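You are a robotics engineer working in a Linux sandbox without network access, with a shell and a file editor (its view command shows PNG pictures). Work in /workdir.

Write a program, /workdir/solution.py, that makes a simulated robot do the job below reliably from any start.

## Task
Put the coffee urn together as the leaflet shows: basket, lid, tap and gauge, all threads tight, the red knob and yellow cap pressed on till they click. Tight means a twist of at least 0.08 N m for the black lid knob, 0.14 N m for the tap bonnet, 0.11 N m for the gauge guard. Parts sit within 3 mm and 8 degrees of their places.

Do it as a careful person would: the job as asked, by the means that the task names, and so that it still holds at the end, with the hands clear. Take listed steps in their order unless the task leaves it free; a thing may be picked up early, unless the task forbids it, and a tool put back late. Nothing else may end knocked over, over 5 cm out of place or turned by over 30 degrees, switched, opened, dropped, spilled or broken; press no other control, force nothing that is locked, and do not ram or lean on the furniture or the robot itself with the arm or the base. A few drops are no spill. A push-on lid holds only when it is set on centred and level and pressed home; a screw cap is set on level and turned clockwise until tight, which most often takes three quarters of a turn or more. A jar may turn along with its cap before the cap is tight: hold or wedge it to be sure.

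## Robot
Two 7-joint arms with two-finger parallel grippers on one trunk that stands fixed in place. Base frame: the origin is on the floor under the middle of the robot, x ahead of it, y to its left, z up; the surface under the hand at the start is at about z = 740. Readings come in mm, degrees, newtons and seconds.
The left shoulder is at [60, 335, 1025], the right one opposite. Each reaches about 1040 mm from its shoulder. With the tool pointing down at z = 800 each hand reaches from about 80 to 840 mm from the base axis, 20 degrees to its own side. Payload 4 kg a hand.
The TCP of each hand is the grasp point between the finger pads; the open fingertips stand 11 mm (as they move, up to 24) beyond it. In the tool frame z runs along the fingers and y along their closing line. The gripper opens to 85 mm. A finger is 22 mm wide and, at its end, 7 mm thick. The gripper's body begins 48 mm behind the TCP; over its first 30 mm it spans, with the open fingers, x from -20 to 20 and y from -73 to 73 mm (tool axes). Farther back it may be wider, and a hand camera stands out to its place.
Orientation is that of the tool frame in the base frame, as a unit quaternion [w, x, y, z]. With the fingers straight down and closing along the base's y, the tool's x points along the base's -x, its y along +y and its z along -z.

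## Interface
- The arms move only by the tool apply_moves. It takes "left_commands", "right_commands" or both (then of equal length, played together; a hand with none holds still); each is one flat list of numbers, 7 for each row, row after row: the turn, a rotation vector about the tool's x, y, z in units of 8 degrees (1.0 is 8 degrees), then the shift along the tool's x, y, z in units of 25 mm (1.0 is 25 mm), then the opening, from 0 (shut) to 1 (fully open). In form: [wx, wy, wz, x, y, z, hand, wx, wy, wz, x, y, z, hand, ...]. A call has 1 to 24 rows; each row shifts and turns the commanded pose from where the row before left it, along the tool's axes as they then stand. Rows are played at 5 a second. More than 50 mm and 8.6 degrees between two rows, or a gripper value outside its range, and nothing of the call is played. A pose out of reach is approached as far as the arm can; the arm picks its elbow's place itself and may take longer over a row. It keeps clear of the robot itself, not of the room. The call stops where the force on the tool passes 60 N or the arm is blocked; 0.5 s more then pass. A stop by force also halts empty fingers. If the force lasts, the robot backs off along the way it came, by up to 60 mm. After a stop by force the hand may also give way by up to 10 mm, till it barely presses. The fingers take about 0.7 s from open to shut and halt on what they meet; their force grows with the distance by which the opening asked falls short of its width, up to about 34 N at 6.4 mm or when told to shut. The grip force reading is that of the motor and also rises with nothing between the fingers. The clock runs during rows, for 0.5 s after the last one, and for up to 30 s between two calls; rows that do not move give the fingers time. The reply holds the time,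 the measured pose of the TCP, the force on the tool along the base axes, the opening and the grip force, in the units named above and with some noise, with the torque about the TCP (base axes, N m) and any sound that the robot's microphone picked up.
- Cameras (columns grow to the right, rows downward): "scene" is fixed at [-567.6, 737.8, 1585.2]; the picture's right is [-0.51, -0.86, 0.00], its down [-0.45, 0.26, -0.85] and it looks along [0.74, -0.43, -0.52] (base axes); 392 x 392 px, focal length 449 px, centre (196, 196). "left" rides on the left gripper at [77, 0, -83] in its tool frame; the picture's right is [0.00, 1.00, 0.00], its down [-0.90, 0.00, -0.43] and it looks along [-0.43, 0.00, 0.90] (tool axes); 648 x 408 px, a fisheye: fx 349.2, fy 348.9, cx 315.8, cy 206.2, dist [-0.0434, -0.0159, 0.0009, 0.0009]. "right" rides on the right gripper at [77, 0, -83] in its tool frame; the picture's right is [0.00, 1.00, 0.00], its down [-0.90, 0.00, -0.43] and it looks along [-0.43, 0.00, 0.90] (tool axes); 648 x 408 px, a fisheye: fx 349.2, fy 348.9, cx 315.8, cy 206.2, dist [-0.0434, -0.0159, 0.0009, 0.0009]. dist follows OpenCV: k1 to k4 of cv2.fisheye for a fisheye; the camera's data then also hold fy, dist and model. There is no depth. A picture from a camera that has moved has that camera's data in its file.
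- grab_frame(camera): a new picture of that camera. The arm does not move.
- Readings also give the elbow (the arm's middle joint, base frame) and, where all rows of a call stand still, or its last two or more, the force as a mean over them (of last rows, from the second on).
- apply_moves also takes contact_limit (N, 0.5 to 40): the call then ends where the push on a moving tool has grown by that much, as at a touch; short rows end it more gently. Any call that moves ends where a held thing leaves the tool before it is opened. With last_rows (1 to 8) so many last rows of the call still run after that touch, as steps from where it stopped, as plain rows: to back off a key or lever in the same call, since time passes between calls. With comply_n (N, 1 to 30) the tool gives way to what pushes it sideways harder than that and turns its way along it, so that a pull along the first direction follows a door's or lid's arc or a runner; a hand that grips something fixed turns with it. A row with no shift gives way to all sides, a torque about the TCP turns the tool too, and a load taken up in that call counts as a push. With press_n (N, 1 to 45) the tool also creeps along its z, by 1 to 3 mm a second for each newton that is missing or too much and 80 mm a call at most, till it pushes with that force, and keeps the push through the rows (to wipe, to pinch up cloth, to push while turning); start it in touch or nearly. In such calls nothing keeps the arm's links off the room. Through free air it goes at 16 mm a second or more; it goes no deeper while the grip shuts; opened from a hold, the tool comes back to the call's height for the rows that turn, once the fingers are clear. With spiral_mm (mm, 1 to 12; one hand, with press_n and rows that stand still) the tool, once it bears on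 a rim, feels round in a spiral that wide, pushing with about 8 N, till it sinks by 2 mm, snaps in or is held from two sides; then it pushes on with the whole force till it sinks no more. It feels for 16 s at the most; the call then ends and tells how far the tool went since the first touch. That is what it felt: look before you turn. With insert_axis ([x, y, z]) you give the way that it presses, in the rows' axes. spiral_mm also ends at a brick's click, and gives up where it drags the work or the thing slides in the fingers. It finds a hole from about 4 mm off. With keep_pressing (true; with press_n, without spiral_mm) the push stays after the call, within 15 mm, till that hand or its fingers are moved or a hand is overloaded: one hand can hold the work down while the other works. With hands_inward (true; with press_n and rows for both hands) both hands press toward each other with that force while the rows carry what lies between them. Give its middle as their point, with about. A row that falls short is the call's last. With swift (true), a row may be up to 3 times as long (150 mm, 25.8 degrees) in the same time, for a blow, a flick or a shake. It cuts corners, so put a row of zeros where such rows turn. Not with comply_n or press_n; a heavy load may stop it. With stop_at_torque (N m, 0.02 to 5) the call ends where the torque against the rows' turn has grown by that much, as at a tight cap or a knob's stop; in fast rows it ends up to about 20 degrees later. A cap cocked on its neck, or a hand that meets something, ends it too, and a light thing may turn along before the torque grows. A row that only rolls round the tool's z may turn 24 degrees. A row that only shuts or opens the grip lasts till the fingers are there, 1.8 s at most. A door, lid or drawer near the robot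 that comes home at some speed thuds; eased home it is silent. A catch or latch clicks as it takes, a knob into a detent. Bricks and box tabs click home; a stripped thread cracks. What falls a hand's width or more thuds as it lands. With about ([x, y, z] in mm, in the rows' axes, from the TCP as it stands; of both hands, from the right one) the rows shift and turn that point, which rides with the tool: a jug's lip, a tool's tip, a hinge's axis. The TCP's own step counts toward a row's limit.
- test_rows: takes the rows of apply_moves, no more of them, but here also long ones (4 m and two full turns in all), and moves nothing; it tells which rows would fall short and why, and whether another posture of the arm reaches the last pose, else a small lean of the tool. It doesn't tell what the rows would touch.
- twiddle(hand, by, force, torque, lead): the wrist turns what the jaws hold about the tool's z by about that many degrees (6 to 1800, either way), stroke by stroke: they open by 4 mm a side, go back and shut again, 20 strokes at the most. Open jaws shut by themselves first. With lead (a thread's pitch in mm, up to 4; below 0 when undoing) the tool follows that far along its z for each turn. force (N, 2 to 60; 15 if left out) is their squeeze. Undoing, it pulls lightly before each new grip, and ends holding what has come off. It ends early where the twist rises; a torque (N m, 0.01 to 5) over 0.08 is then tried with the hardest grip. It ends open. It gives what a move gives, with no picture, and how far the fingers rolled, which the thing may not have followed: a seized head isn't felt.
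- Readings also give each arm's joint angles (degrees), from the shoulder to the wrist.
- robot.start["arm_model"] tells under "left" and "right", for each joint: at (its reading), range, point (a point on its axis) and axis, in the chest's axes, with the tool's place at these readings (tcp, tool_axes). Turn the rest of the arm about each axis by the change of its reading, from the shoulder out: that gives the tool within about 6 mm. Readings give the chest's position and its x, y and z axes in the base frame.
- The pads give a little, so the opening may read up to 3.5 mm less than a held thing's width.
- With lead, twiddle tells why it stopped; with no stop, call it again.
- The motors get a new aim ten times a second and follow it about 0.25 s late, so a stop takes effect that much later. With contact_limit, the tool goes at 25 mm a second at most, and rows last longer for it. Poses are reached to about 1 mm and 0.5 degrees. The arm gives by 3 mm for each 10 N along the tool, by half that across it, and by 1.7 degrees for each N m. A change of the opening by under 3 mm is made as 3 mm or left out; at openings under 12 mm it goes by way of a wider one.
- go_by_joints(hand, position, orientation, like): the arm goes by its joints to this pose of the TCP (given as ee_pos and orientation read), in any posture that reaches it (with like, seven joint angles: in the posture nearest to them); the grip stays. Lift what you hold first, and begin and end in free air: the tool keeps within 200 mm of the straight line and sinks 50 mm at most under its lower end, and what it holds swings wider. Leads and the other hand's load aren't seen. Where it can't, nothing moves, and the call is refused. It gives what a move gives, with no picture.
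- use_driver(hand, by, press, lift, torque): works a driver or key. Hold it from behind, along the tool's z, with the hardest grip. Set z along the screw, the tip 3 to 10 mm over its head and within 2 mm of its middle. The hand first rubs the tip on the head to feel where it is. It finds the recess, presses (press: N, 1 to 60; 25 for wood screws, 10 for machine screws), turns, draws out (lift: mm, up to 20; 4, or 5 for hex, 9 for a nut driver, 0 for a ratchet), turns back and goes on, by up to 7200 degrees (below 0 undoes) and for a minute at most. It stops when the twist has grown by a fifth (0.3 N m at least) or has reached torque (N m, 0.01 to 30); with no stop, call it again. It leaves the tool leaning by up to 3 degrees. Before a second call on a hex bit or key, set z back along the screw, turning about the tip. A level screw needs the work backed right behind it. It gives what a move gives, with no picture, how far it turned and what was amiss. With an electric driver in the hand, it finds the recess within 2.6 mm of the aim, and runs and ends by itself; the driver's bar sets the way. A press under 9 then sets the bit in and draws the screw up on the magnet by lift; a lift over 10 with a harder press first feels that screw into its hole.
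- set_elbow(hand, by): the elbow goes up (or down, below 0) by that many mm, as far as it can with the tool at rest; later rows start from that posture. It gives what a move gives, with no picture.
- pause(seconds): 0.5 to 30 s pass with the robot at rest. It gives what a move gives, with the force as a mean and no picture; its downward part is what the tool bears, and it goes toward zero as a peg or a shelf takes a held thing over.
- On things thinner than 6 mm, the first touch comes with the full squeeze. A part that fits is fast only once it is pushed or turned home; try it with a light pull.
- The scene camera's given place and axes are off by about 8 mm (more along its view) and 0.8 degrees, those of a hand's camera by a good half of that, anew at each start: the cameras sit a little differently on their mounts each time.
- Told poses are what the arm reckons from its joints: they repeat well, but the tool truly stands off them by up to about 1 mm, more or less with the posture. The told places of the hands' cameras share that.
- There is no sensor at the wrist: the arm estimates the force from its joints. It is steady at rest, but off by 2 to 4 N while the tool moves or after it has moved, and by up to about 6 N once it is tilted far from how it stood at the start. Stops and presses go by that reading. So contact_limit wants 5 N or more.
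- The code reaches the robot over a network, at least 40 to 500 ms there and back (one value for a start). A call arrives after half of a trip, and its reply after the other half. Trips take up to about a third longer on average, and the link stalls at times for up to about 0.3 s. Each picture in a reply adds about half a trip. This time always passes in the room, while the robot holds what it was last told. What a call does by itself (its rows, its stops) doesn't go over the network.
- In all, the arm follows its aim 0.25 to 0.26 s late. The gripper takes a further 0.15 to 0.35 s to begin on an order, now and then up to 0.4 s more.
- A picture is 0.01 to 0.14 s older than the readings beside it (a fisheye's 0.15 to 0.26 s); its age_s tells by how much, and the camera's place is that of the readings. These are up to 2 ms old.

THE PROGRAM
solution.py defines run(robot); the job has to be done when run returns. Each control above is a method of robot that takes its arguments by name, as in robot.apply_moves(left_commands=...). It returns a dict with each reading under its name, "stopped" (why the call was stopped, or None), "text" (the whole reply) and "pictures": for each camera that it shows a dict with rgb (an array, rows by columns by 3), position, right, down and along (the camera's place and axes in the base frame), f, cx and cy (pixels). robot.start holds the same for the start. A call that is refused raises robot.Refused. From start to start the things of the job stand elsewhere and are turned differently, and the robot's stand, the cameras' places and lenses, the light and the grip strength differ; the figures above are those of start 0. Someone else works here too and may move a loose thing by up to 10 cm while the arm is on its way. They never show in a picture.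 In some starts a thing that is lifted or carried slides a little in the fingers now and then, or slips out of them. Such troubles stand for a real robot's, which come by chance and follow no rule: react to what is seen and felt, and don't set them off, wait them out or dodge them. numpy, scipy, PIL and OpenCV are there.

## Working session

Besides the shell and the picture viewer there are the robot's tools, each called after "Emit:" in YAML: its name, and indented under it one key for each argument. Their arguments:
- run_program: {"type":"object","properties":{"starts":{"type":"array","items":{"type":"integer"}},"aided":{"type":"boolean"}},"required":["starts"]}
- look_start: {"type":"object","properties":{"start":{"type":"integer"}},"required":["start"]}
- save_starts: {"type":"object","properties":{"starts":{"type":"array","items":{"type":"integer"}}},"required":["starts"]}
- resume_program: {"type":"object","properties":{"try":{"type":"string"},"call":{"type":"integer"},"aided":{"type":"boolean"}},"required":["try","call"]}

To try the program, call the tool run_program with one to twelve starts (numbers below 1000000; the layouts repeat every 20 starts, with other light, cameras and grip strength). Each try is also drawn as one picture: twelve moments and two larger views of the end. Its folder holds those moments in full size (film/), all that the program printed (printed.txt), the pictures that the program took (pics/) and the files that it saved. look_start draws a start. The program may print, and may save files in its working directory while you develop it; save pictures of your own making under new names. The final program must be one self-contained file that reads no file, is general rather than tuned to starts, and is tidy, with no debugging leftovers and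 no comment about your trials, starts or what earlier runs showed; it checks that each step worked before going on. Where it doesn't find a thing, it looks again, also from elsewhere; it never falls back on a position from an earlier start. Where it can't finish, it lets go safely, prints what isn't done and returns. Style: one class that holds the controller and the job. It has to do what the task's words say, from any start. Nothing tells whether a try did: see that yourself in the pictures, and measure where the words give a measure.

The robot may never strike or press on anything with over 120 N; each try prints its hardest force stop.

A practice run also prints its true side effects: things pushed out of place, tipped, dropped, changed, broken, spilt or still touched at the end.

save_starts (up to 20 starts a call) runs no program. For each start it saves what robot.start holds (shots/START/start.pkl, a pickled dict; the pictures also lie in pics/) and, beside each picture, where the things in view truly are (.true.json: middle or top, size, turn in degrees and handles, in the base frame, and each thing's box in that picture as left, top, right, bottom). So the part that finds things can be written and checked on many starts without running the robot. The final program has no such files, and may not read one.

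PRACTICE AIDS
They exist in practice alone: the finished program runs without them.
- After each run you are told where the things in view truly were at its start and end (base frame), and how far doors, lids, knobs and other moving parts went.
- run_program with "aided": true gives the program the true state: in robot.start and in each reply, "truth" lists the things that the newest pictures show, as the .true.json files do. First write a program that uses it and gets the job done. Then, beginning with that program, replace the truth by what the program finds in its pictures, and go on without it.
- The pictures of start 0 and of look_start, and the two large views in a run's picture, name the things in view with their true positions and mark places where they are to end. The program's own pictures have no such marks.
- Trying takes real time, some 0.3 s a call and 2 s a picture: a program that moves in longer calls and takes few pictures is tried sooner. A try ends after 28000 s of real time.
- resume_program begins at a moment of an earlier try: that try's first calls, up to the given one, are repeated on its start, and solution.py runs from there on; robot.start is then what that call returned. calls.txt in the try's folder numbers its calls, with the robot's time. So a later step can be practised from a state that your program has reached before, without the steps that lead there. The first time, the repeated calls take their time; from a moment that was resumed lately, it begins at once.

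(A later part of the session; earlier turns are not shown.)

Emit:
run_program:
  starts: [60,61,64,66,69,70,75,76]
  aided: true

```text
start 60: the program ran to its end; ended at 1327 s after 637 calls; force stops 0; side effects: none; picture: runs/030_start60/film.png
truly, at the start (base frame, mm): coffee urn body middle [485.0, 113.0, 847.0], turned -103.0 degrees; pump tube middle [552.0, 340.0, 827.0], turned -92.0 degrees; wide basket spring middle [475.0, -91.0, 756.0], turned -90.0 degrees; coffee basket middle [373.0, 372.0, 769.0], turned -92.0 degrees; mesh filter middle [374.0, 516.0, 756.0], turned -92.0 degrees; water spreader middle [565.0, -126.0, 753.0], turned -90.0 degrees; urn lid middle [536.0, 484.0, 766.0], turned -92.0 degrees; seat cup middle [365.0, -91.0, 754.0], turned -90.0 degrees; tap stem middle [365.0, -156.0, 776.0], turned -90.0 degrees; narrow tap spring middle [419.0, -320.0, 755.0], turned -80.0 degrees; gauge seal middle [374.0, -261.0, 749.0], turned 39.0 degrees; gauge tube middle [590.0, -231.0, 807.0], turned -90.0 degrees; black lid knob middle [614.0, -379.0, 754.0], turned -124.0 degrees; tap bonnet middle [440.0, -151.0, 756.0], turned -90.0 degrees; red tap knob middle [435.0, -216.0, 760.0], turned -90.0 degrees; gauge guard middle [544.0, -407.0, 752.0], turned -57.0 degrees
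truly, at the end (base frame, mm): coffee urn body middle [527.0, 91.0, 847.0], turned 60.0 degrees; urn lid middle [498.0, 109.0, 967.0], turned -128.0 degrees; seat cup middle [613.0, 40.0, 821.0], turned -100.0 degrees; tap stem middle [613.0, 40.0, 849.0], turned -121.0 degrees; narrow tap spring middle [613.0, 41.0, 843.0], turned -173.0 degrees; gauge seal middle [523.0, -4.0, 816.0], turned -44.0 degrees; gauge tube middle [522.0, -5.0, 883.0], turned -175.0 degrees; black lid knob middle [498.0, 109.0, 991.0], turned -57.0 degrees; tap bonnet middle [613.0, 41.0, 847.0], turned -150.0 degrees; red tap knob middle [613.0, 40.0, 883.0], turned -121.0 degrees; gauge guard middle [523.0, -5.0, 887.0], turned -10.0 degrees; gauge cap middle [523.0, -5.0, 956.0], turned 177.0 degrees; urn lid tray middle [466.0, 437.0, 746.0], turned -92.0 degrees; urn tap tray middle [475.0, -191.0, 755.0], turned -90.0 degrees

start 61: the program ran to its end; ended at 1367 s after 688 calls; force stops 1, the hardest at 62 N; side effects: none; picture: runs/030_start61/film.png
truly, at the start (base frame, mm): coffee urn body middle [567.0, -45.0, 847.0], turned -100.0 degrees; pump tube middle [655.0, 190.0, 827.0], turned -89.0 degrees; wide basket spring middle [525.0, -241.0, 756.0], turned -90.0 degrees; coffee basket middle [475.0, 211.0, 769.0], turned -89.0 degrees; mesh filter middle [467.0, 355.0, 756.0], turned -89.0 degrees; water spreader middle [615.0, -276.0, 753.0], turned -90.0 degrees; urn lid middle [650.0, 322.0, 766.0], turned -13.0 degrees; seat cup middle [415.0, -241.0, 754.0], turned -90.0 degrees; tap stem middle [415.0, -306.0, 776.0], turned -90.0 degrees; narrow tap spring middle [459.0, -526.0, 750.0], turned -123.0 degrees; gauge seal middle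 [439.0, -398.0, 749.0], turned -156.0 degrees; gauge tube middle [640.0, -381.0, 807.0], turned -90.0 degrees; black lid knob middle [556.0, -458.0, 759.0], turned 20.0 degrees; tap bonnet middle [490.0, -301.0, 756.0], turned -90.0 degrees; red tap knob middle [485.0, -366.0, 760.0], turned -90.0 degrees; gauge guard middle [613.0, -437.0, 810.0], turned -172.0 degrees
truly, at the end (base frame, mm): coffee urn body middle [529.0, -70.0, 847.0], turned 61.0 degrees; urn lid middle [498.0, -53.0, 967.0], turned -62.0 degrees; seat cup middle [616.0, -119.0, 821.0], turned -94.0 degrees; tap stem middle [616.0, -119.0, 849.0], turned -119.0 degrees; narrow tap spring middle [615.0, -119.0, 843.0], turned -145.0 degrees; gauge seal middle [526.0, -165.0, 816.0], turned 123.0 degrees; gauge tube middle [526.0, -166.0, 883.0], turned 168.0 degrees; black lid knob middle [498.0, -53.0, 991.0], turned -30.0 degrees; tap bonnet middle [616.0, -118.0, 847.0], turned -71.0 degrees; red tap knob middle [616.0, -119.0, 883.0], turned -120.0 degrees; gauge guard middle [526.0, -166.0, 890.0], turned -27.0 degrees; gauge cap middle [522.0, -531.0, 750.0], turned 8.0 degrees; urn tap tray middle [525.0, -341.0, 755.0], turned -90.0 degrees; urn lid tray middle [563.0, 281.0, 746.0], turned -89.0 degrees

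start 64: the program ran to its end; ended at 533 s after 294 calls; force stops 0; side effects: none; picture: runs/030_start64/film.png
truly, at the start (base frame, mm): coffee urn body middle [484.0, 58.0, 847.0], turned -167.0 degrees; pump tube middle [558.0, 285.0, 827.0], turned -95.0 degrees; wide basket spring middle [475.0, -141.0, 756.0], turned -90.0 degrees; coffee basket middle [381.0, 326.0, 769.0], turned -95.0 degrees; mesh filter middle [389.0, 469.0, 756.0], turned -95.0 degrees; water spreader middle [565.0, -176.0, 753.0], turned -90.0 degrees; urn lid middle [549.0, 429.0, 766.0], turned -95.0 degrees; seat cup middle [365.0, -141.0, 754.0], turned -90.0 degrees; tap stem middle [365.0, -206.0, 776.0], turned -90.0 degrees; narrow tap spring middle [316.0, -422.0, 750.0], turned -139.0 degrees; gauge seal middle [399.0, -435.0, 744.0], turned -107.0 degrees; gauge tube middle [590.0, -281.0, 807.0], turned -90.0 degrees; black lid knob middle [533.0, -330.0, 759.0], turned 70.0 degrees; tap bonnet middle [440.0, -201.0, 756.0], turned -90.0 degrees; red tap knob middle [435.0, -266.0, 760.0], turned -90.0 degrees; gauge guard middle [529.0, -424.0, 753.0], turned 159.0 degrees
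truly, at the end (base frame, mm): coffee urn body middle [522.0, 4.0, 847.0], turned 60.0 degrees; pump tube middle [491.0, 22.0, 868.0], turned -131.0 degrees; wide basket spring middle [475.0, -141.0, 756.0], turned -90.0 degrees; coffee basket middle [381.0, 326.0, 769.0], turned -95.0 degrees; mesh filter middle [389.0, 469.0, 756.0], turned -95.0 degrees; water spreader middle [565.0, -176.0, 753.0], turned -90.0 degrees; urn lid middle [549.0, 429.0, 766.0], turned -95.0 degrees; seat cup middle [365.0, -141.0, 754.0], turned -90.0 degrees; tap stem middle [365.0, -206.0, 776.0], turned -90.0 degrees; narrow tap spring middle [316.0, -422.0, 750.0], turned -139.0 degrees; gauge seal middle [399.0, -435.0, 744.0], turned -107.0 degrees; gauge tube middle [590.0, -281.0, 807.0], turned -90.0 degrees; black lid knob middle [533.0, -330.0, 759.0], turned 70.0 degrees; tap bonnet middle [440.0, -201.0, 756.0], turned -90.0 degrees; red tap knob middle [435.0, -266.0, 760.0], turned -90.0 degrees; gauge guard middle [529.0, -424.0, 753.0], turned 159.0 degrees

start 66: the program ran to its end; ended at 956 s after 542 calls; force stops 0; side effects: none; picture: runs/030_start66/film.png
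truly, at the start (base frame, mm): coffee urn body middle [455.0, -24.0, 847.0], turned -90.0 degrees; pump tube middle [541.0, 173.0, 827.0], turned -97.0 degrees; wide basket spring middle [425.0, -241.0, 756.0], turned -90.0 degrees; coffee basket middle [365.0, 221.0, 769.0], turned -97.0 degrees; mesh filter middle [379.0, 364.0, 756.0], turned -97.0 degrees; water spreader middle [515.0, -276.0, 753.0], turned -90.0 degrees; urn lid middle [537.0, 318.0, 766.0], turned -97.0 degrees; seat cup middle [315.0, -241.0, 754.0], turned -90.0 degrees; tap stem middle [315.0, -306.0, 776.0], turned -90.0 degrees; narrow tap spring middle [237.0, -474.0, 746.0], turned -89.0 degrees; gauge seal middle [402.0, -517.0, 744.0], turned 31.0 degrees; gauge tube middle [540.0, -381.0, 807.0], turned -90.0 degrees; black lid knob middle [498.0, -416.0, 759.0], turned -17.0 degrees; tap bonnet middle [390.0, -301.0, 756.0], turned -90.0 degrees; red tap knob middle [385.0, -366.0, 760.0], turned -90.0 degrees; gauge guard middle [520.0, -535.0, 753.0], turned -148.0 degrees
truly, at the end (base frame, mm): coffee urn body middle [523.0, -40.0, 847.0], turned 59.0 degrees; urn lid middle [494.0, -21.0, 967.0], turned -152.0 degrees; seat cup middle [609.0, -91.0, 821.0], turned 169.0 degrees; tap stem middle [315.0, -306.0, 776.0], turned -90.0 degrees; narrow tap spring middle [237.0, -474.0, 746.0], turned -89.0 degrees; gauge seal middle [402.0, -517.0, 744.0], turned 31.0 degrees; gauge tube middle [540.0, -381.0, 807.0], turned -90.0 degrees; black lid knob middle [494.0, -21.0, 991.0], turned 5.0 degrees; tap bonnet middle [390.0, -301.0, 756.0], turned -90.0 degrees; red tap knob middle [385.0, -366.0, 760.0], turned -90.0 degrees; gauge guard middle [520.0, -535.0, 753.0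], turned -148.0 degrees; gauge cap middle [362.0, -469.0, 754.0], turned -136.0 degrees; urn tap tray middle [425.0, -341.0, 755.0], turned -90.0 degrees; urn lid tray middle [463.0, 277.0, 746.0], turned -97.0 degrees

start 69: the program ran to its end; ended at 1743 s after 761 calls; force stops 1, the hardest at 73 N; side effects: none; picture: runs/030_start69/film.png
truly, at the start (base frame, mm): coffee urn body middle [475.0, -41.0, 847.0], turned -77.0 degrees; pump tube middle [617.0, 181.0, 827.0], turned -89.0 degrees; wide basket spring middle [525.0, -241.0, 756.0], turned -90.0 degrees; coffee basket middle [436.0, 204.0, 769.0], turned -89.0 degrees; mesh filter middle [429.0, 348.0, 756.0], turned -89.0 degrees; water spreader middle [615.0, -276.0, 753.0], turned -90.0 degrees; urn lid middle [592.0, 324.0, 766.0], turned -89.0 degrees; seat cup middle [415.0, -241.0, 754.0], turned -90.0 degrees; tap stem middle [415.0, -306.0, 776.0], turned -90.0 degrees; narrow tap spring middle [391.0, -517.0, 750.0], turned -1.0 degrees; gauge seal middle [398.0, -388.0, 749.0], turned -61.0 degrees; gauge tube middle [640.0, -381.0, 807.0], turned -90.0 degrees; black lid knob middle [676.0, -532.0, 754.0], turned -26.0 degrees; tap bonnet middle [490.0, -301.0, 756.0], turned -90.0 degrees; red tap knob middle [485.0, -366.0, 760.0], turned -90.0 degrees; gauge guard middle [615.0, -418.0, 760.0], turned 46.0 degrees
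truly, at the end (base frame, mm): coffee urn body middle [541.0, -56.0, 847.0], turned 82.0 degrees; urn lid middle [508.0, -52.0, 967.0], turned -144.0 degrees; seat cup middle [640.0, -71.0, 821.0], turned -82.0 degrees; tap stem middle [640.0, -71.0, 849.0], turned -116.0 degrees; narrow tap spring middle [640.0, -71.0, 843.0], turned 52.0 degrees; gauge seal middle [572.0, -147.0, 816.0], turned -131.0 degrees; gauge tube middle [572.0, -146.0, 883.0], turned -144.0 degrees; black lid knob middle [508.0, -52.0, 991.0], turned -6.0 degrees; tap bonnet middle [640.0, -71.0, 847.0], turned -125.0 degrees; red tap knob middle [640.0, -71.0, 883.0], turned -116.0 degrees; gauge guard middle [573.0, -147.0, 887.0], turned 171.0 degrees; gauge cap middle [463.0, -523.0, 750.0], turned -26.0 degrees; coffee urn leaflet middle [896.0, 236.0, 873.0], turned -89.0 degrees; urn lid tray middle [525.0, 273.0, 746.0], turned -89.0 degrees

start 70: the program ran to its end; ended at 1320 s after 647 calls; force stops 0; side effects: none; picture: runs/030_start70/film.png
truly, at the start (base frame, mm): coffee urn body middle [649.0, -45.0, 847.0], turned -77.0 degrees; pump tube middle [698.0, 166.0, 827.0], turned -97.0 degrees; wide basket spring middle [625.0, -241.0, 756.0], turned -90.0 degrees; coffee basket middle [522.0, 213.0, 769.0], turned -97.0 degrees; mesh filter middle [535.0, 357.0, 756.0], turned -97.0 degrees; water spreader middle [715.0, -276.0, 753.0], turned -90.0 degrees; urn lid middle [693.0, 311.0, 766.0], turned -97.0 degrees; seat cup middle [515.0, -241.0, 754.0], turned -90.0 degrees; tap stem middle [515.0, -306.0, 776.0], turned -90.0 degrees; narrow tap spring middle [492.0, -529.0, 750.0], turned 53.0 degrees; gauge seal middle [526.0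, -403.0, 749.0], turned -117.0 degrees; gauge tube middle [740.0, -381.0, 807.0], turned -90.0 degrees; black lid knob middle [675.0, -471.0, 759.0], turned 24.0 degrees; tap bonnet middle [590.0, -301.0, 756.0], turned -90.0 degrees; red tap knob middle [585.0, -366.0, 760.0], turned -90.0 degrees; gauge guard middle [771.0, -425.0, 810.0], turned -133.0 degrees
truly, at the end (base frame, mm): coffee urn body middle [531.0, -57.0, 847.0], turned 60.0 degrees; urn lid middle [500.0, -38.0, 967.0], turned 71.0 degrees; seat cup middle [616.0, -108.0, 821.0], turned -99.0 degrees; tap stem middle [616.0, -108.0, 849.0], turned -122.0 degrees; narrow tap spring middle [616.0, -108.0, 843.0], turned 25.0 degrees; gauge seal middle [526.0, -152.0, 816.0], turned 179.0 degrees; gauge tube middle [525.0, -153.0, 883.0], turned -136.0 degrees; black lid knob middle [500.0, -38.0, 991.0], turned -78.0 degrees; tap bonnet middle [616.0, -107.0, 847.0], turned -149.0 degrees; red tap knob middle [616.0, -108.0, 883.0], turned -120.0 degrees; gauge guard middle [526.0, -153.0, 887.0], turned 91.0 degrees; gauge cap middle [526.0, -153.0, 956.0], turned 13.0 degrees; urn tap tray middle [625.0, -341.0, 755.0], turned -90.0 degrees; urn lid tray middle [620.0, 270.0, 746.0], turned -97.0 degrees

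start 75: the program ran to its end; ended at 757 s after 406 calls; force stops 0; side effects: none; picture: runs/030_start75/film.png
truly, at the start (base frame, mm): coffee urn body middle [639.0, 9.0, 847.0], turned -179.0 degrees; pump tube middle [713.0, 210.0, 827.0], turned -95.0 degrees; wide basket spring middle [625.0, -191.0, 756.0], turned -90.0 degrees; coffee basket middle [536.0, 252.0, 769.0], turned -95.0 degrees; mesh filter middle [545.0, 395.0, 756.0], turned -95.0 degrees; water spreader middle [715.0, -226.0, 753.0], turned -90.0 degrees; urn lid middle [705.0, 354.0, 766.0], turned -95.0 degrees; seat cup middle [515.0, -191.0, 754.0], turned -90.0 degrees; tap stem middle [515.0, -256.0, 776.0], turned -90.0 degrees; narrow tap spring middle [557.0, -459.0, 746.0], turned -179.0 degrees; gauge seal middle [622.0, -494.0, 744.0], turned 73.0 degrees; gauge tube middle [740.0, -331.0, 807.0], turned -90.0 degrees; black lid knob middle [673.0, -346.0, 759.0], turned 23.0 degrees; tap bonnet middle [590.0, -251.0, 756.0], turned -90.0 degrees; red tap knob middle [585.0, -316.0, 760.0], turned -90.0 degrees; gauge guard middle [770.0, -406.0, 810.0], turned -157.0 degrees
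truly, at the end (base frame, mm): coffee urn body middle [519.0, -65.0, 847.0], turned 62.0 degrees; pump tube middle [488.0, -48.0, 868.0], turned -136.0 degrees; coffee basket middle [487.0, -48.0, 911.0], turned -156.0 degrees; mesh filter middle [487.0, -48.0, 901.0], turned -147.0 degrees; water spreader middle [617.0, -213.0, 755.0], turned 168.0 degrees; urn lid middle [705.0, 354.0, 766.0], turned -95.0 degrees; seat cup middle [515.0, -191.0, 754.0], turned -90.0 degrees; tap stem middle [515.0, -256.0, 776.0], turned -90.0 degrees; narrow tap spring middle [557.0, -459.0, 746.0], turned -179.0 degrees; gauge seal middle [622.0, -494.0, 744.0], turned 73.0 degrees; gauge tube middle [740.0, -331.0, 807.0], turned -90.0 degrees; black lid knob middle [673.0, -346.0, 759.0], turned 23.0 degrees; tap bonnet middle [590.0, -251.0, 756.0], turned -90.0 degrees; red tap knob middle [585.0, -316.0, 760.0], turned -90.0 degrees; gauge guard middle [770.0, -406.0, 810.0], turned -157.0 degrees; gauge cap middle [563.0, -384.0, 754.0], turned -169.0 degrees

start 76: the program ran to its end; ended at 1344 s after 669 calls; force stops 0; side effects: none; picture: runs/030_start76/film.png
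truly, at the start (base frame, mm): coffee urn body middle [692.0, 4.0, 847.0], turned 94.0 degrees; pump tube middle [732.0, 224.0, 827.0], turned -91.0 degrees; wide basket spring middle [625.0, -191.0, 756.0], turned -90.0 degrees; coffee basket middle [552.0, 252.0, 769.0], turned -91.0 degrees; mesh filter middle [550.0, 396.0, 756.0], turned -91.0 degrees; water spreader middle [715.0, -226.0, 753.0], turned -90.0 degrees; urn lid middle [713.0, 367.0, 766.0], turned -91.0 degrees; seat cup middle [515.0, -191.0, 754.0], turned -90.0 degrees; tap stem middle [515.0, -256.0, 776.0], turned -90.0 degrees; narrow tap spring middle [472.0, -397.0, 755.0], turned -109.0 degrees; gauge seal middle [521.0, -421.0, 749.0], turned -102.0 degrees; gauge tube middle [740.0, -331.0, 807.0], turned -90.0 degrees; black lid knob middle [687.0, -354.0, 759.0], turned -139.0 degrees; tap bonnet middle [590.0, -251.0, 756.0], turned -90.0 degrees; red tap knob middle [585.0, -316.0, 760.0], turned -90.0 degrees; gauge guard middle [740.0, -391.0, 810.0], turned -90.0 degrees
truly, at the end (base frame, mm): coffee urn body middle [540.0, -17.0, 847.0], turned 70.0 degrees; urn lid middle [506.0, -4.0, 967.0], turned -162.0 degrees; seat cup middle [633.0, -51.0, 821.0], turned -63.0 degrees; tap stem middle [633.0, -51.0, 849.0], turned -108.0 degrees; narrow tap spring middle [633.0, -51.0, 843.0], turned -71.0 degrees; gauge seal middle [553.0, -112.0, 816.0], turned 122.0 degrees; gauge tube middle [553.0, -111.0, 883.0], turned 163.0 degrees; black lid knob middle [506.0, -4.0, 991.0], turned -119.0 degrees; tap bonnet middle [633.0, -51.0, 847.0], turned -137.0 degrees; red tap knob middle [633.0, -51.0, 883.0], turned -108.0 degrees; gauge guard middle [553.0, -112.0, 889.0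], turned -132.0 degrees; gauge cap middle [532.0, -380.0, 754.0], turned 123.0 degrees; urn tap tray middle [625.0, -291.0, 755.0], turned -90.0 degrees; urn lid tray middle [644.0, 319.0, 746.0], turned -91.0 degrees
```

```bash
cd /workdir && for d in runs/030_*; do echo "#### $d"; grep -E 'TRUE|MISS|again|UNFIN|END|ELBOW|ADOPTED' $d/printed.txt | cut -c1-220; done
```

```text
#### runs/030_start60
   TRUE MOVED coffee urn body [485. 113. 847.] -> [485.0, 77.0, 847.0] tilt 0 z[740.0, 955.0] t 146.0
   TRUE MOVED coffee urn body [485.  77. 847.] -> [526.0, 94.0, 847.0] tilt 0 z[740.0, 955.0] t 186.5
      ELBOW raised right 344.8
      ELBOW raised right 903.2
   TRUE INHAND gauge seal [-0.46  0.39 -0.19] tilt 2 t 995.9
   TRUE INHAND gauge guard [-0.73 -0.03  0.9 ] tilt 80 t 1066.8
   TRUE INHAND gauge guard [-4.84  0.09  9.72] tilt 49 t 1116.5
   TRUE MOVED urn lid [497. 113. 967.] -> [498.0, 109.0, 967.0] tilt 0 z[946.0, 989.0] t 1274.4
   TRUE MOVED black lid knob [497. 113. 991.] -> [498.0, 109.0, 991.0] tilt 0 z[977.0, 1005.0] t 1274.4
      ELBOW raised right 1278.0
END t 1327.2 fitted 16
#### runs/030_start61
   TRUE MOVED coffee urn body [567. -45. 847.] -> [487.0, -83.0, 847.0] tilt 0 z[740.0, 955.0] t 142.2
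   TRUE MOVED coffee urn body [487. -83. 847.] -> [525.0, -68.0, 847.0] tilt 0 z[740.0, 955.0] t 182.6
      ELBOW raised right 605.8
      ELBOW raised right 856.4
   TRUE INHAND gauge guard [0.36 0.69 1.45] tilt 1 t 1004.7
gauge guard: the gauge guard is not on its thread; trying again
      ELBOW raised right 1071.7
   TRUE MOVED pump tube [495. -48. 868.] -> [498.0, -52.0, 868.0] tilt 0 z[786.0, 951.0] t 1077.9
   TRUE MOVED coffee basket [495. -48. 911.] -> [497.0, -52.0, 911.0] tilt 0 z[887.0, 935.0] t 1077.9
   TRUE MOVED mesh filter [495. -48. 901.] -> [497.0, -52.0, 901.0] tilt 0 z[890.0, 912.0] t 1077.9
   TRUE MOVED water spreader [495. -48. 943.] -> [497.0, -52.0, 943.0] tilt 0 z[935.0, 951.0] t 1077.9
   TRUE MOVED urn lid [495. -48. 967.] -> [498.0, -53.0, 967.0] tilt 0 z[946.0, 989.0] t 1077.9
   TRUE MOVED seat cup [ 610. -121.  821.] -> [616.0, -119.0, 821.0] tilt 0 z[812.0, 830.0] t 1077.9
   TRUE MOVED tap stem [ 610. -121.  849.] -> [616.0, -119.0, 849.0] tilt 0 z[818.0, 880.0] t 1077.9
   TRUE MOVED narrow tap spring [ 610. -121.  843.] -> [615.0, -119.0, 843.0] tilt 0 z[833.0, 853.0] t 1077.9
   TRUE MOVED gauge seal [ 519. -164.  816.] -> [526.0, -165.0, 816.0] tilt 0 z[812.0, 821.0] t 1077.9
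   TRUE MOVED gauge tube [ 518. -164.  883.] -> [526.0, -166.0, 883.0] tilt 0 z[821.0, 945.0] t 1077.9
   TRUE MOVED black lid knob [495. -48. 991.] -> [498.0, -53.0, 991.0] tilt 0 z[977.0, 1005.0] t 1077.9
   TRUE MOVED tap bonnet [ 610. -121.  847.] -> [616.0, -118.0, 847.0] tilt 0 z[835.0, 858.0] t 1077.9
   TRUE MOVED red tap knob [ 610. -121.  884.] -> [616.0, -119.0, 883.0] tilt 0 z[868.0, 899.0] t 1077.9
   SURVEY MISS gauge guard [353, 357, 452, 304]
   SURVEY MISS gauge guard [564, 325, 431, 471]
   SURVEY MISS gauge guard [467, 489, 386, 481]
UNFINISHED the gauge guard is not to be found
END t 1366.5 fitted 14
#### runs/030_start64
   TRUE MOVED coffee urn body [484.  58. 847.] -> [520.0, 42.0, 847.0] tilt 0 z[740.0, 955.0] t 127.9
   TRUE MOVED coffee urn body [520.  42. 847.] -> [522.0, 4.0, 847.0] tilt 0 z[740.0, 955.0] t 162.9
   TRUE INHAND pump tube [1.58 0.55 0.15] tilt 0 t 248.2
      ELBOW raised right 432.1
UNFINISHED the wide basket spring is not to be found
END t 532.3 fitted 1
#### runs/030_start66
   TRUE MOVED coffee urn body [455. -24. 847.] -> [487.0, -55.0, 847.0] tilt 0 z[740.0, 955.0] t 137.8
   TRUE MOVED coffee urn body [487. -55. 847.] -> [523.0, -40.0, 847.0] tilt 0 z[740.0, 955.0] t 176.4
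   TRUE INHAND wide basket spring [-1.35 -0.71 -0.5 ] tilt 1 t 299.4
      ELBOW raised right 562.0
seat cup: the seat cup did not come up; trying again
seat cup: the seat cup did not come up; trying again
seat cup: the seat cup is not between the fingers; trying again
   ADOPTED
   TRUE INHAND seat cup [ 0.94 -0.86 -0.86] tilt 6 t 660.4
   TRUE INHAND seat cup [ 1.39 -0.06 -0.87] tilt 12 t 685.0
seat cup: the seat cup does not go into its place; trying again
seat cup: the seat cup has left its place in the fingers; trying again
   SURVEY MISS seat cup [356, 497, 557, 482]
      ELBOW raised right 802.1
      ELBOW raised right 809.6
      ELBOW raised right 814.7
      ELBOW raised right 822.1
   SURVEY MISS seat cup [357, 350, 339, 522]
   SURVEY MISS seat cup [355, 540, 352, 495]
      ELBOW raised right 953.5
UNFINISHED the seat cup is not to be found
END t 955.7 fitted 7
#### runs/030_start69
   TRUE MOVED coffee urn body [475. -41. 847.] -> [492.0, -67.0, 847.0] tilt 0 z[740.0, 955.0] t 160.9
   TRUE MOVED coffee urn body [492. -67. 847.] -> [528.0, -50.0, 847.0] tilt 0 z[740.0, 955.0] t 202.6
   SURVEY MISS gauge guard [537, 2, 308, 379]
      ELBOW raised right 660.3
      ELBOW raised right 932.1
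   TRUE INHAND red tap knob [-1.55 -0.36 -0.23] tilt 1 t 958.5
   TRUE INHAND gauge guard [-6.51  0.23 -2.07] tilt 77 t 1075.8
gauge guard: the gauge guard is no longer where it was seen; trying again
      ELBOW raised right 1116.4
gauge guard: the gauge guard is no longer where it was seen; trying again
   TRUE INHAND gauge guard [-1.4  -0.27  6.68] tilt 84 t 1221.9
   TRUE INHAND gauge guard [-8.74 -0.26  6.59] tilt 49 t 1269.9
gauge guard: the gauge guard is not on its thread; trying again
      ELBOW raised right 1413.7
   TRUE MOVED coffee urn body [528. -51. 847.] -> [557.0, -74.0, 856.0] tilt 15 z[711.0, 1000.0] t 1420.1
   TRUE MOVED pump tube [498. -32. 868.] -> [533.0, -81.0, 883.0] tilt 20 z[794.0, 972.0] t 1420.1
   TRUE MOVED mesh filter [498. -31. 901.] -> [542.0, -88.0, 914.0] tilt 20 z[878.0, 949.0] t 1420.1
   TRUE MOVED water spreader [498. -32. 943.] -> [553.0, -97.0, 953.0] tilt 20 z[921.0, 986.0] t 1420.1
   TRUE MOVED urn lid [498. -33. 967.] -> [550.0, -93.0, 979.0] tilt 15 z[933.0, 1025.0] t 1420.1
   TRUE MOVED seat cup [ 614. -102.  821.] -> [649.0, -70.0, 808.0] tilt 16 z[796.0, 821.0] t 1420.1
   TRUE MOVED tap stem [ 614. -102.  849.] -> [655.0, -75.0, 835.0] tilt 16 z[802.0, 869.0] t 1420.1
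   TRUE MOVED narrow tap spring [ 614. -102.  843.] -> [655.0, -74.0, 829.0] tilt 16 z[817.0, 842.0] t 1420.1
   TRUE MOVED gauge seal [ 523. -146.  816.] -> [591.0, -153.0, 804.0] tilt 15 z[797.0, 810.0] t 1420.1
   TRUE MOVED gauge tube [ 523. -146.  883.] -> [607.0, -164.0, 867.0] tilt 15 z[805.0, 929.0] t 1420.1
   TRUE MOVED black lid knob [498. -33. 991.] -> [555.0, -96.0, 1002.0] tilt 15 z[982.0, 1021.0] t 1420.1
   TRUE MOVED tap bonnet [ 614. -102.  847.] -> [655.0, -74.0, 833.0] tilt 15 z[817.0, 850.0] t 1420.1
   TRUE MOVED red tap knob [ 614. -102.  883.] -> [663.0, -80.0, 868.0] tilt 16 z[849.0, 888.0] t 1420.1
   TRUE MOVED coffee urn body [557. -74. 856.] -> [541.0, -56.0, 847.0] tilt 0 z[740.0, 955.0] t 1424.0
   TRUE MOVED pump tube [533. -81. 883.] -> [506.0, -51.0, 868.0] tilt 0 z[786.0, 951.0] t 1424.0
   TRUE MOVED mesh filter [542. -88. 914.] -> [505.0, -50.0, 901.0] tilt 0 z[890.0, 912.0] t 1424.0
   TRUE MOVED water spreader [553. -97. 953.] -> [505.0, -51.0, 943.0] tilt 0 z[935.0, 951.0] t 1424.0
   TRUE MOVED urn lid [550. -93. 979.] -> [506.0, -51.0, 967.0] tilt 0 z[946.0, 989.0] t 1424.0
   TRUE MOVED seat cup [649. -70. 808.] -> [640.0, -71.0, 821.0] tilt 0 z[812.0, 830.0] t 1424.0
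   TRUE MOVED tap stem [655. -75. 835.] -> [640.0, -71.0, 849.0] tilt 0 z[818.0, 880.0] t 1424.0
   TRUE MOVED narrow tap spring [655. -74. 829.] -> [640.0, -71.0, 843.0] tilt 0 z[833.0, 853.0] t 1424.0
   TRUE MOVED gauge seal [ 591. -153.  804.] -> [572.0, -147.0, 816.0] tilt 0 z[812.0, 821.0] t 1424.0
   TRUE MOVED gauge tube [ 607. -164.  867.] -> [572.0, -146.0, 883.0] tilt 0 z[821.0, 945.0] t 1424.0
   TRUE MOVED black lid knob [ 555.  -96. 1002.] -> [506.0, -51.0, 991.0] tilt 0 z[977.0, 1005.0] t 1424.0
   TRUE MOVED tap bonnet [655. -74. 833.] -> [640.0, -71.0, 847.0] tilt 0 z[835.0, 858.0] t 1424.0
   TRUE MOVED red tap knob [663. -80. 868.] -> [640.0, -71.0, 883.0] tilt 0 z[868.0, 899.0] t 1424.0
   TRUE MOVED gauge guard [ 606. -164.  871.] -> [573.0, -147.0, 887.0] tilt 0 z[821.0, 952.0] t 1424.0
   SURVEY MISS gauge guard [329, 416, 498, 331]
   SURVEY MISS gauge guard [574, 329, 266, 479]
   SURVEY MISS gauge guard [513, 431, 472, 325]
UNFINISHED the gauge guard is not to be found
END t 1742.5 fitted 14
#### runs/030_start70
   TRUE MOVED coffee urn body [649. -45. 847.] -> [493.0, -73.0, 847.0] tilt 0 z[740.0, 955.0] t 147.2
   TRUE MOVED coffee urn body [493. -73. 847.] -> [529.0, -55.0, 847.0] tilt 0 z[740.0, 955.0] t 181.7
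   TRUE MOVED mesh filter [535. 357. 756.] -> [528.0, 290.0, 756.0] tilt 0 z[745.0, 767.0] t 383.8
mesh filter: the mesh filter is no longer where it was seen; trying again
      ELBOW raised right 662.3
      ELBOW raised right 963.5
   TRUE INHAND gauge seal [-0.59 -0.16  0.89] tilt 2 t 1052.5
   TRUE INHAND gauge guard [0.06 0.02 0.  ] tilt 3 t 1120.9
      ELBOW raised right 1275.7
END t 1320.4 fitted 16
#### runs/030_start75
   TRUE MOVED coffee urn body [639.   9. 847.] -> [526.0, -11.0, 847.0] tilt 0 z[740.0, 955.0] t 130.6
   TRUE MOVED coffee urn body [526. -11. 847.] -> [526.0, -46.0, 847.0] tilt 0 z[740.0, 955.0] t 163.8
   TRUE INHAND wide basket spring [-2.37  0.26 -0.41] tilt 0 t 290.5
   TRUE MOVED coffee urn body [526. -46. 847.] -> [510.0, -58.0, 847.0] tilt 0 z[740.0, 955.0] t 394.5
   TRUE MOVED pump tube [494. -28. 868.] -> [483.0, -35.0, 869.0] tilt 0 z[786.0, 951.0] t 394.5
   TRUE MOVED coffee basket [494. -28. 911.] -> [483.0, -35.0, 911.0] tilt 1 z[886.0, 936.0] t 394.5
   TRUE MOVED mesh filter [493. -28. 901.] -> [483.0, -34.0, 901.0] tilt 1 z[889.0, 913.0] t 394.5
   TRUE INHAND water spreader [ 1.77  0.08 -0.58] tilt 2 t 394.5
water spreader: the water spreader has left its place in the fingers; trying again
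   TRUE MOVED coffee urn body [510. -58. 847.] -> [522.0, -64.0, 849.0] tilt 2 z[737.0, 960.0] t 404.8
   TRUE MOVED pump tube [483. -35. 868.] -> [491.0, -47.0, 870.0] tilt 2 z[787.0, 954.0] t 404.8
   TRUE MOVED coffee basket [482. -35. 911.] -> [491.0, -46.0, 913.0] tilt 2 z[887.0, 939.0] t 404.8
   TRUE MOVED mesh filter [482. -34. 901.] -> [491.0, -46.0, 903.0] tilt 2 z[890.0, 915.0] t 404.8
   TRUE MOVED water spreader [449. -67. 963.] -> [495.0, -90.0, 965.0] tilt 2 z[956.0, 975.0] t 404.8
   TRUE MOVED coffee basket [491. -46. 913.] -> [487.0, -48.0, 911.0] tilt 0 z[887.0, 935.0] t 409.9
   TRUE MOVED mesh filter [491. -46. 903.] -> [487.0, -48.0, 901.0] tilt 0 z[890.0, 912.0] t 409.9
   TRUE MOVED water spreader [495. -90. 965.] -> [520.0, -101.0, 963.0] tilt 0 z[955.0, 971.0] t 409.9
   SURVEY MISS water spreader [89, 208, 403, 254]
   TRUE MOVED water spreader [ 520. -101.  963.] -> [526.0, -90.0, 963.0] tilt 0 z[955.0, 971.0] t 457.3
   TRUE MOVED water spreader [526. -90. 963.] -> [528.0, -86.0, 963.0] tilt 0 z[955.0, 971.0] t 459.8
   TRUE MOVED water spreader [528. -86. 963.] -> [614.0, -211.0, 755.0] tilt 165 z[728.0, 782.0] t 462.4
water spreader: the water spreader is not between the fingers; trying again
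water spreader: something is in the fingers' way at the water spreader; trying again
   SURVEY MISS tap bonnet [127, 438, 292, 456]
   SURVEY MISS black lid knob [482, 110, 334, 326]
water spreader: something is in the fingers' way at the water spreader; trying again
   SURVEY MISS tap bonnet [127, 438, 243, 357]
   SURVEY MISS black lid knob [481, 109, 178, 266]
   SURVEY MISS tap bonnet [126, 432, 163, 478]
   SURVEY MISS black lid knob [552, 271, 112, 247]
   SURVEY MISS narrow tap spring [255, 1, 456, 306]
   SURVEY MISS tap bonnet [127, 436, 232, 427]
   SURVEY MISS black lid knob [113, 351, 67, 270]
UNFINISHED the water spreader is not to be found
END t 756.4 fitted 4
#### runs/030_start76
   TRUE MOVED coffee urn body [692.   4. 847.] -> [525.0, -19.0, 847.0] tilt 0 z[740.0, 955.0] t 134.9
   TRUE MOVED water spreader [ 715. -226.  753.] -> [683.0, -269.0, 753.0] tilt 0 z[745.0, 761.0] t 365.9
water spreader: the water spreader is no longer where it was seen; trying again
   TRUE INHAND black lid knob [-0.43  0.13  0.48] tilt 18 t 466.0
      ELBOW raised right 623.4
      ELBOW raised right 876.9
   ADOPTED
gauge guard: the gauge guard is not on its thread; trying again
      ELBOW raised right 1067.1
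   TRUE MOVED coffee urn body [525. -20. 847.] -> [540.0, -17.0, 847.0] tilt 0 z[740.0, 955.0] t 1072.2
   TRUE MOVED pump tube [494.  -2. 868.] -> [506.0, -4.0, 868.0] tilt 0 z[786.0, 951.0] t 1072.2
   TRUE MOVED coffee basket [494.  -2. 911.] -> [506.0, -4.0, 911.0] tilt 0 z[887.0, 935.0] t 1072.2
   TRUE MOVED mesh filter [494.  -2. 902.] -> [506.0, -4.0, 902.0] tilt 1 z[890.0, 913.0] t 1072.2
   TRUE MOVED water spreader [494.  -2. 943.] -> [506.0, -5.0, 943.0] tilt 0 z[935.0, 951.0] t 1072.2
   TRUE MOVED urn lid [494.  -2. 967.] -> [506.0, -4.0, 967.0] tilt 0 z[946.0, 989.0] t 1072.2
   TRUE MOVED seat cup [612. -69. 821.] -> [633.0, -51.0, 821.0] tilt 0 z[812.0, 830.0] t 1072.2
   TRUE MOVED tap stem [612. -69. 849.] -> [633.0, -51.0, 849.0] tilt 0 z[818.0, 880.0] t 1072.2
   TRUE MOVED narrow tap spring [612. -69. 843.] -> [633.0, -51.0, 843.0] tilt 0 z[833.0, 853.0] t 1072.2
   TRUE MOVED gauge seal [ 523. -116.  816.] -> [553.0, -112.0, 816.0] tilt 0 z[812.0, 821.0] t 1072.2
   TRUE MOVED gauge tube [ 521. -116.  883.] -> [553.0, -111.0, 883.0] tilt 0 z[821.0, 945.0] t 1072.2
   TRUE MOVED black lid knob [494.  -2. 991.] -> [506.0, -4.0, 991.0] tilt 0 z[977.0, 1005.0] t 1072.2
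   TRUE MOVED tap bonnet [612. -69. 847.] -> [633.0, -51.0, 847.0] tilt 0 z[835.0, 858.0] t 1072.2
   TRUE MOVED red tap knob [612. -69. 883.] -> [633.0, -51.0, 883.0] tilt 0 z[868.0, 899.0] t 1072.2
   SURVEY MISS gauge guard [446, 530, 117, 152]
   SURVEY MISS gauge guard [424, 323, 525, 33]
   SURVEY MISS gauge guard [464, 388, 536, 367]
UNFINISHED the gauge guard is not to be found
END t 1343.8 fitted 14
```

```bash
cd /workdir && cat show.sh; for s in 61 76; do echo "#### $s"; awk '/^== gauge guard/{f=1} f&&n++<32' runs/030_start$s/printed.txt | grep -v 'TRUE MOVED' | cut -c1-230; done
```

```text
#!/bin/bash
# show.sh RUNDIR FROM [TO]
sed -n "/$2/,/${3:-^END}/p" runs/$1/printed.txt | grep -v '^$' | sed 's/(right hand)//; s/(left hand)//; s/; the commanded pose is now the measured one//; s/stopped in row/row/; s/the torque grew by the amount asked.*/TORQUE/; s/the force on the tool cha.*/TOUCH/; s/the force on the tool.*/FORCE/; s/ tilt 0 z/ z/; s/lean \[[^]]*\] //; s/  */ /g; s/\(0\.[0-9][0-9]\)[0-9]\{4,\}/\1/g' | cut -c1-${W:-170}
#### 61
== gauge guard t=985 call 531
   confirm [0.58, 0.0]
   found 0.65 [ 614.15 -435.57  810.5 ] [0. 0. 1.] true [613.0, -437.0, 810.0] tilt 0 z[745.0, 876.0]
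   grips [0, 0, 1, 98]
   hover gauge guard [ 614.07 -436.08  745.  ] 0.6383463435579209 [-0.08 -0.52  0.  ] 0.0 0.0
   down [-0.37  0.58 -1.02] t=997.8 r [ 613.7 -435.5  882.9] hd -0.3 lean [0.23 0.23] F [ 0.6 -1.9 -1.9] Tz 0.07 w 36.0 0.1  
   held [  0.93   0.   137.89] 20.9
   TRUE INHAND gauge guard [0.36 0.69 1.45] tilt 1 t 1004.7
   grip gauge guard 0.47 0.49 [0. 0. 1.] 0.0
   aim gauge guard gauge tube 0.47 [ 518.76 -162.27  821.  ] [ 0.02  0.9  22.  ]
   true guide [518.0, -164.0, 883.0] tilt 0 z[821.0, 945.0] inhand [516.0, -152.0, 1064.0] tilt 1 z[998.0, 1130.0]
   lower gauge guard [0.84 0.04 1.7 ] t=1015.8 r [ 519.5 -162.1  966.6] hd -79.3 lean [0.32 0.03] F [-2.4 -4.5 -0.4] Tz 0.03 w 20.4 36.9 stopped in row 9 (right hand): the force on the tool changed by as much as was asked; the com
   turn 219 t=1028.5 r [ 519.3 -165.   964.4] hd -89.4 lean [-0.32 -0.16] F [-1.1 -5.4  5. ] Tz 0.03 w 19.2 37.3  
   turn 440 t=1043.9 r [ 519.2 -166.8  958.8] hd -89.7 lean [-0.4  -0.08] F [ -0.6 -13.1   7.5] Tz 0.01 w 19.2 36.9  
   turn 660 t=1057.6 r [ 520.  -165.2  965. ] hd -89.7 lean [-0.49 -0.  ] F [  2.1 -16.9   6.9] Tz 0.05 w 19.7 36.7  
gauge guard: the gauge guard is not on its thread; trying again
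      ELBOW raised right 1071.7
   confirm [-0.03, 0.08]
   survey gauge cap [0.75, 0.05, 0.04, 0.01]
#### 76
== gauge guard t=979 call 520
   confirm [0.6]
   found 0.69 [ 740.3  -391.08  810.5 ] [0. 0. 1.] true [740.0, -391.0, 810.0] tilt 0 z[745.0, 876.0]
   grips [8, 0, 1, 8]
   hover gauge guard [ 740.82 -391.18  745.  ] 0.5768757331314719 [ 0.52 -0.1   0.  ] 0.0 0.0
   down [0.28 0.48 0.58] t=992.8 r [ 741.1 -390.7  884.5] hd -0.0 lean [ 0.11 -0.23] F [ 0.1 -0.3  0.3] Tz 0.31 w 36.7 0.0  
   held [ -0.84   0.   139.5 ] 20.8
   grip gauge guard 0.5 0.5 [0. 0. 0.] 0.0
   aim gauge guard gauge tube 0.51 [ 520.15 -115.72  821.  ] [-1.25  0.92 22.  ]
   true guide [521.0, -116.0, 883.0] tilt 0 z[821.0, 945.0] inhand [518.0, -105.0, 1065.0] tilt 0 z[999.0, 1130.0]
   lower gauge guard [ 1.75 -0.48  0.3 ] t=1012.6 r [ 521.5 -116.9  966.8] hd -75.2 lean [-0.05 -0.25] F [ 0.6 -0.5  0. ] Tz 0.02 w 20.8 38.3 stopped in row 9 (right hand): the force on the tool changed by as much as was asked; th
   turn 220 t=1028.2 r [ 521.1 -117.7  964.4] hd -84.7 lean [-0.23 -0.25] F [ 1.4 -1.6  5.4] Tz 0.16 w 19.2 39.0  
   turn 440 t=1041.4 r [ 521.2 -120.2  958.8] hd -84.7 lean [-0.56 -0.11] F [ 2.  -7.   7.9] Tz 0.06 w 19.2 39.0  
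   turn 660 t=1054.4 r [ 522.2 -122.5  957.1] hd -84.8 lean [-0.65 -0.03] F [  3.4 -18.1   6.3] Tz 0.13 w 19.7 38.4  
gauge guard: the gauge guard is not on its thread; trying again
      ELBOW raised right 1067.1
   confirm [0.1]
   confirm [0.04, 0.08]
```

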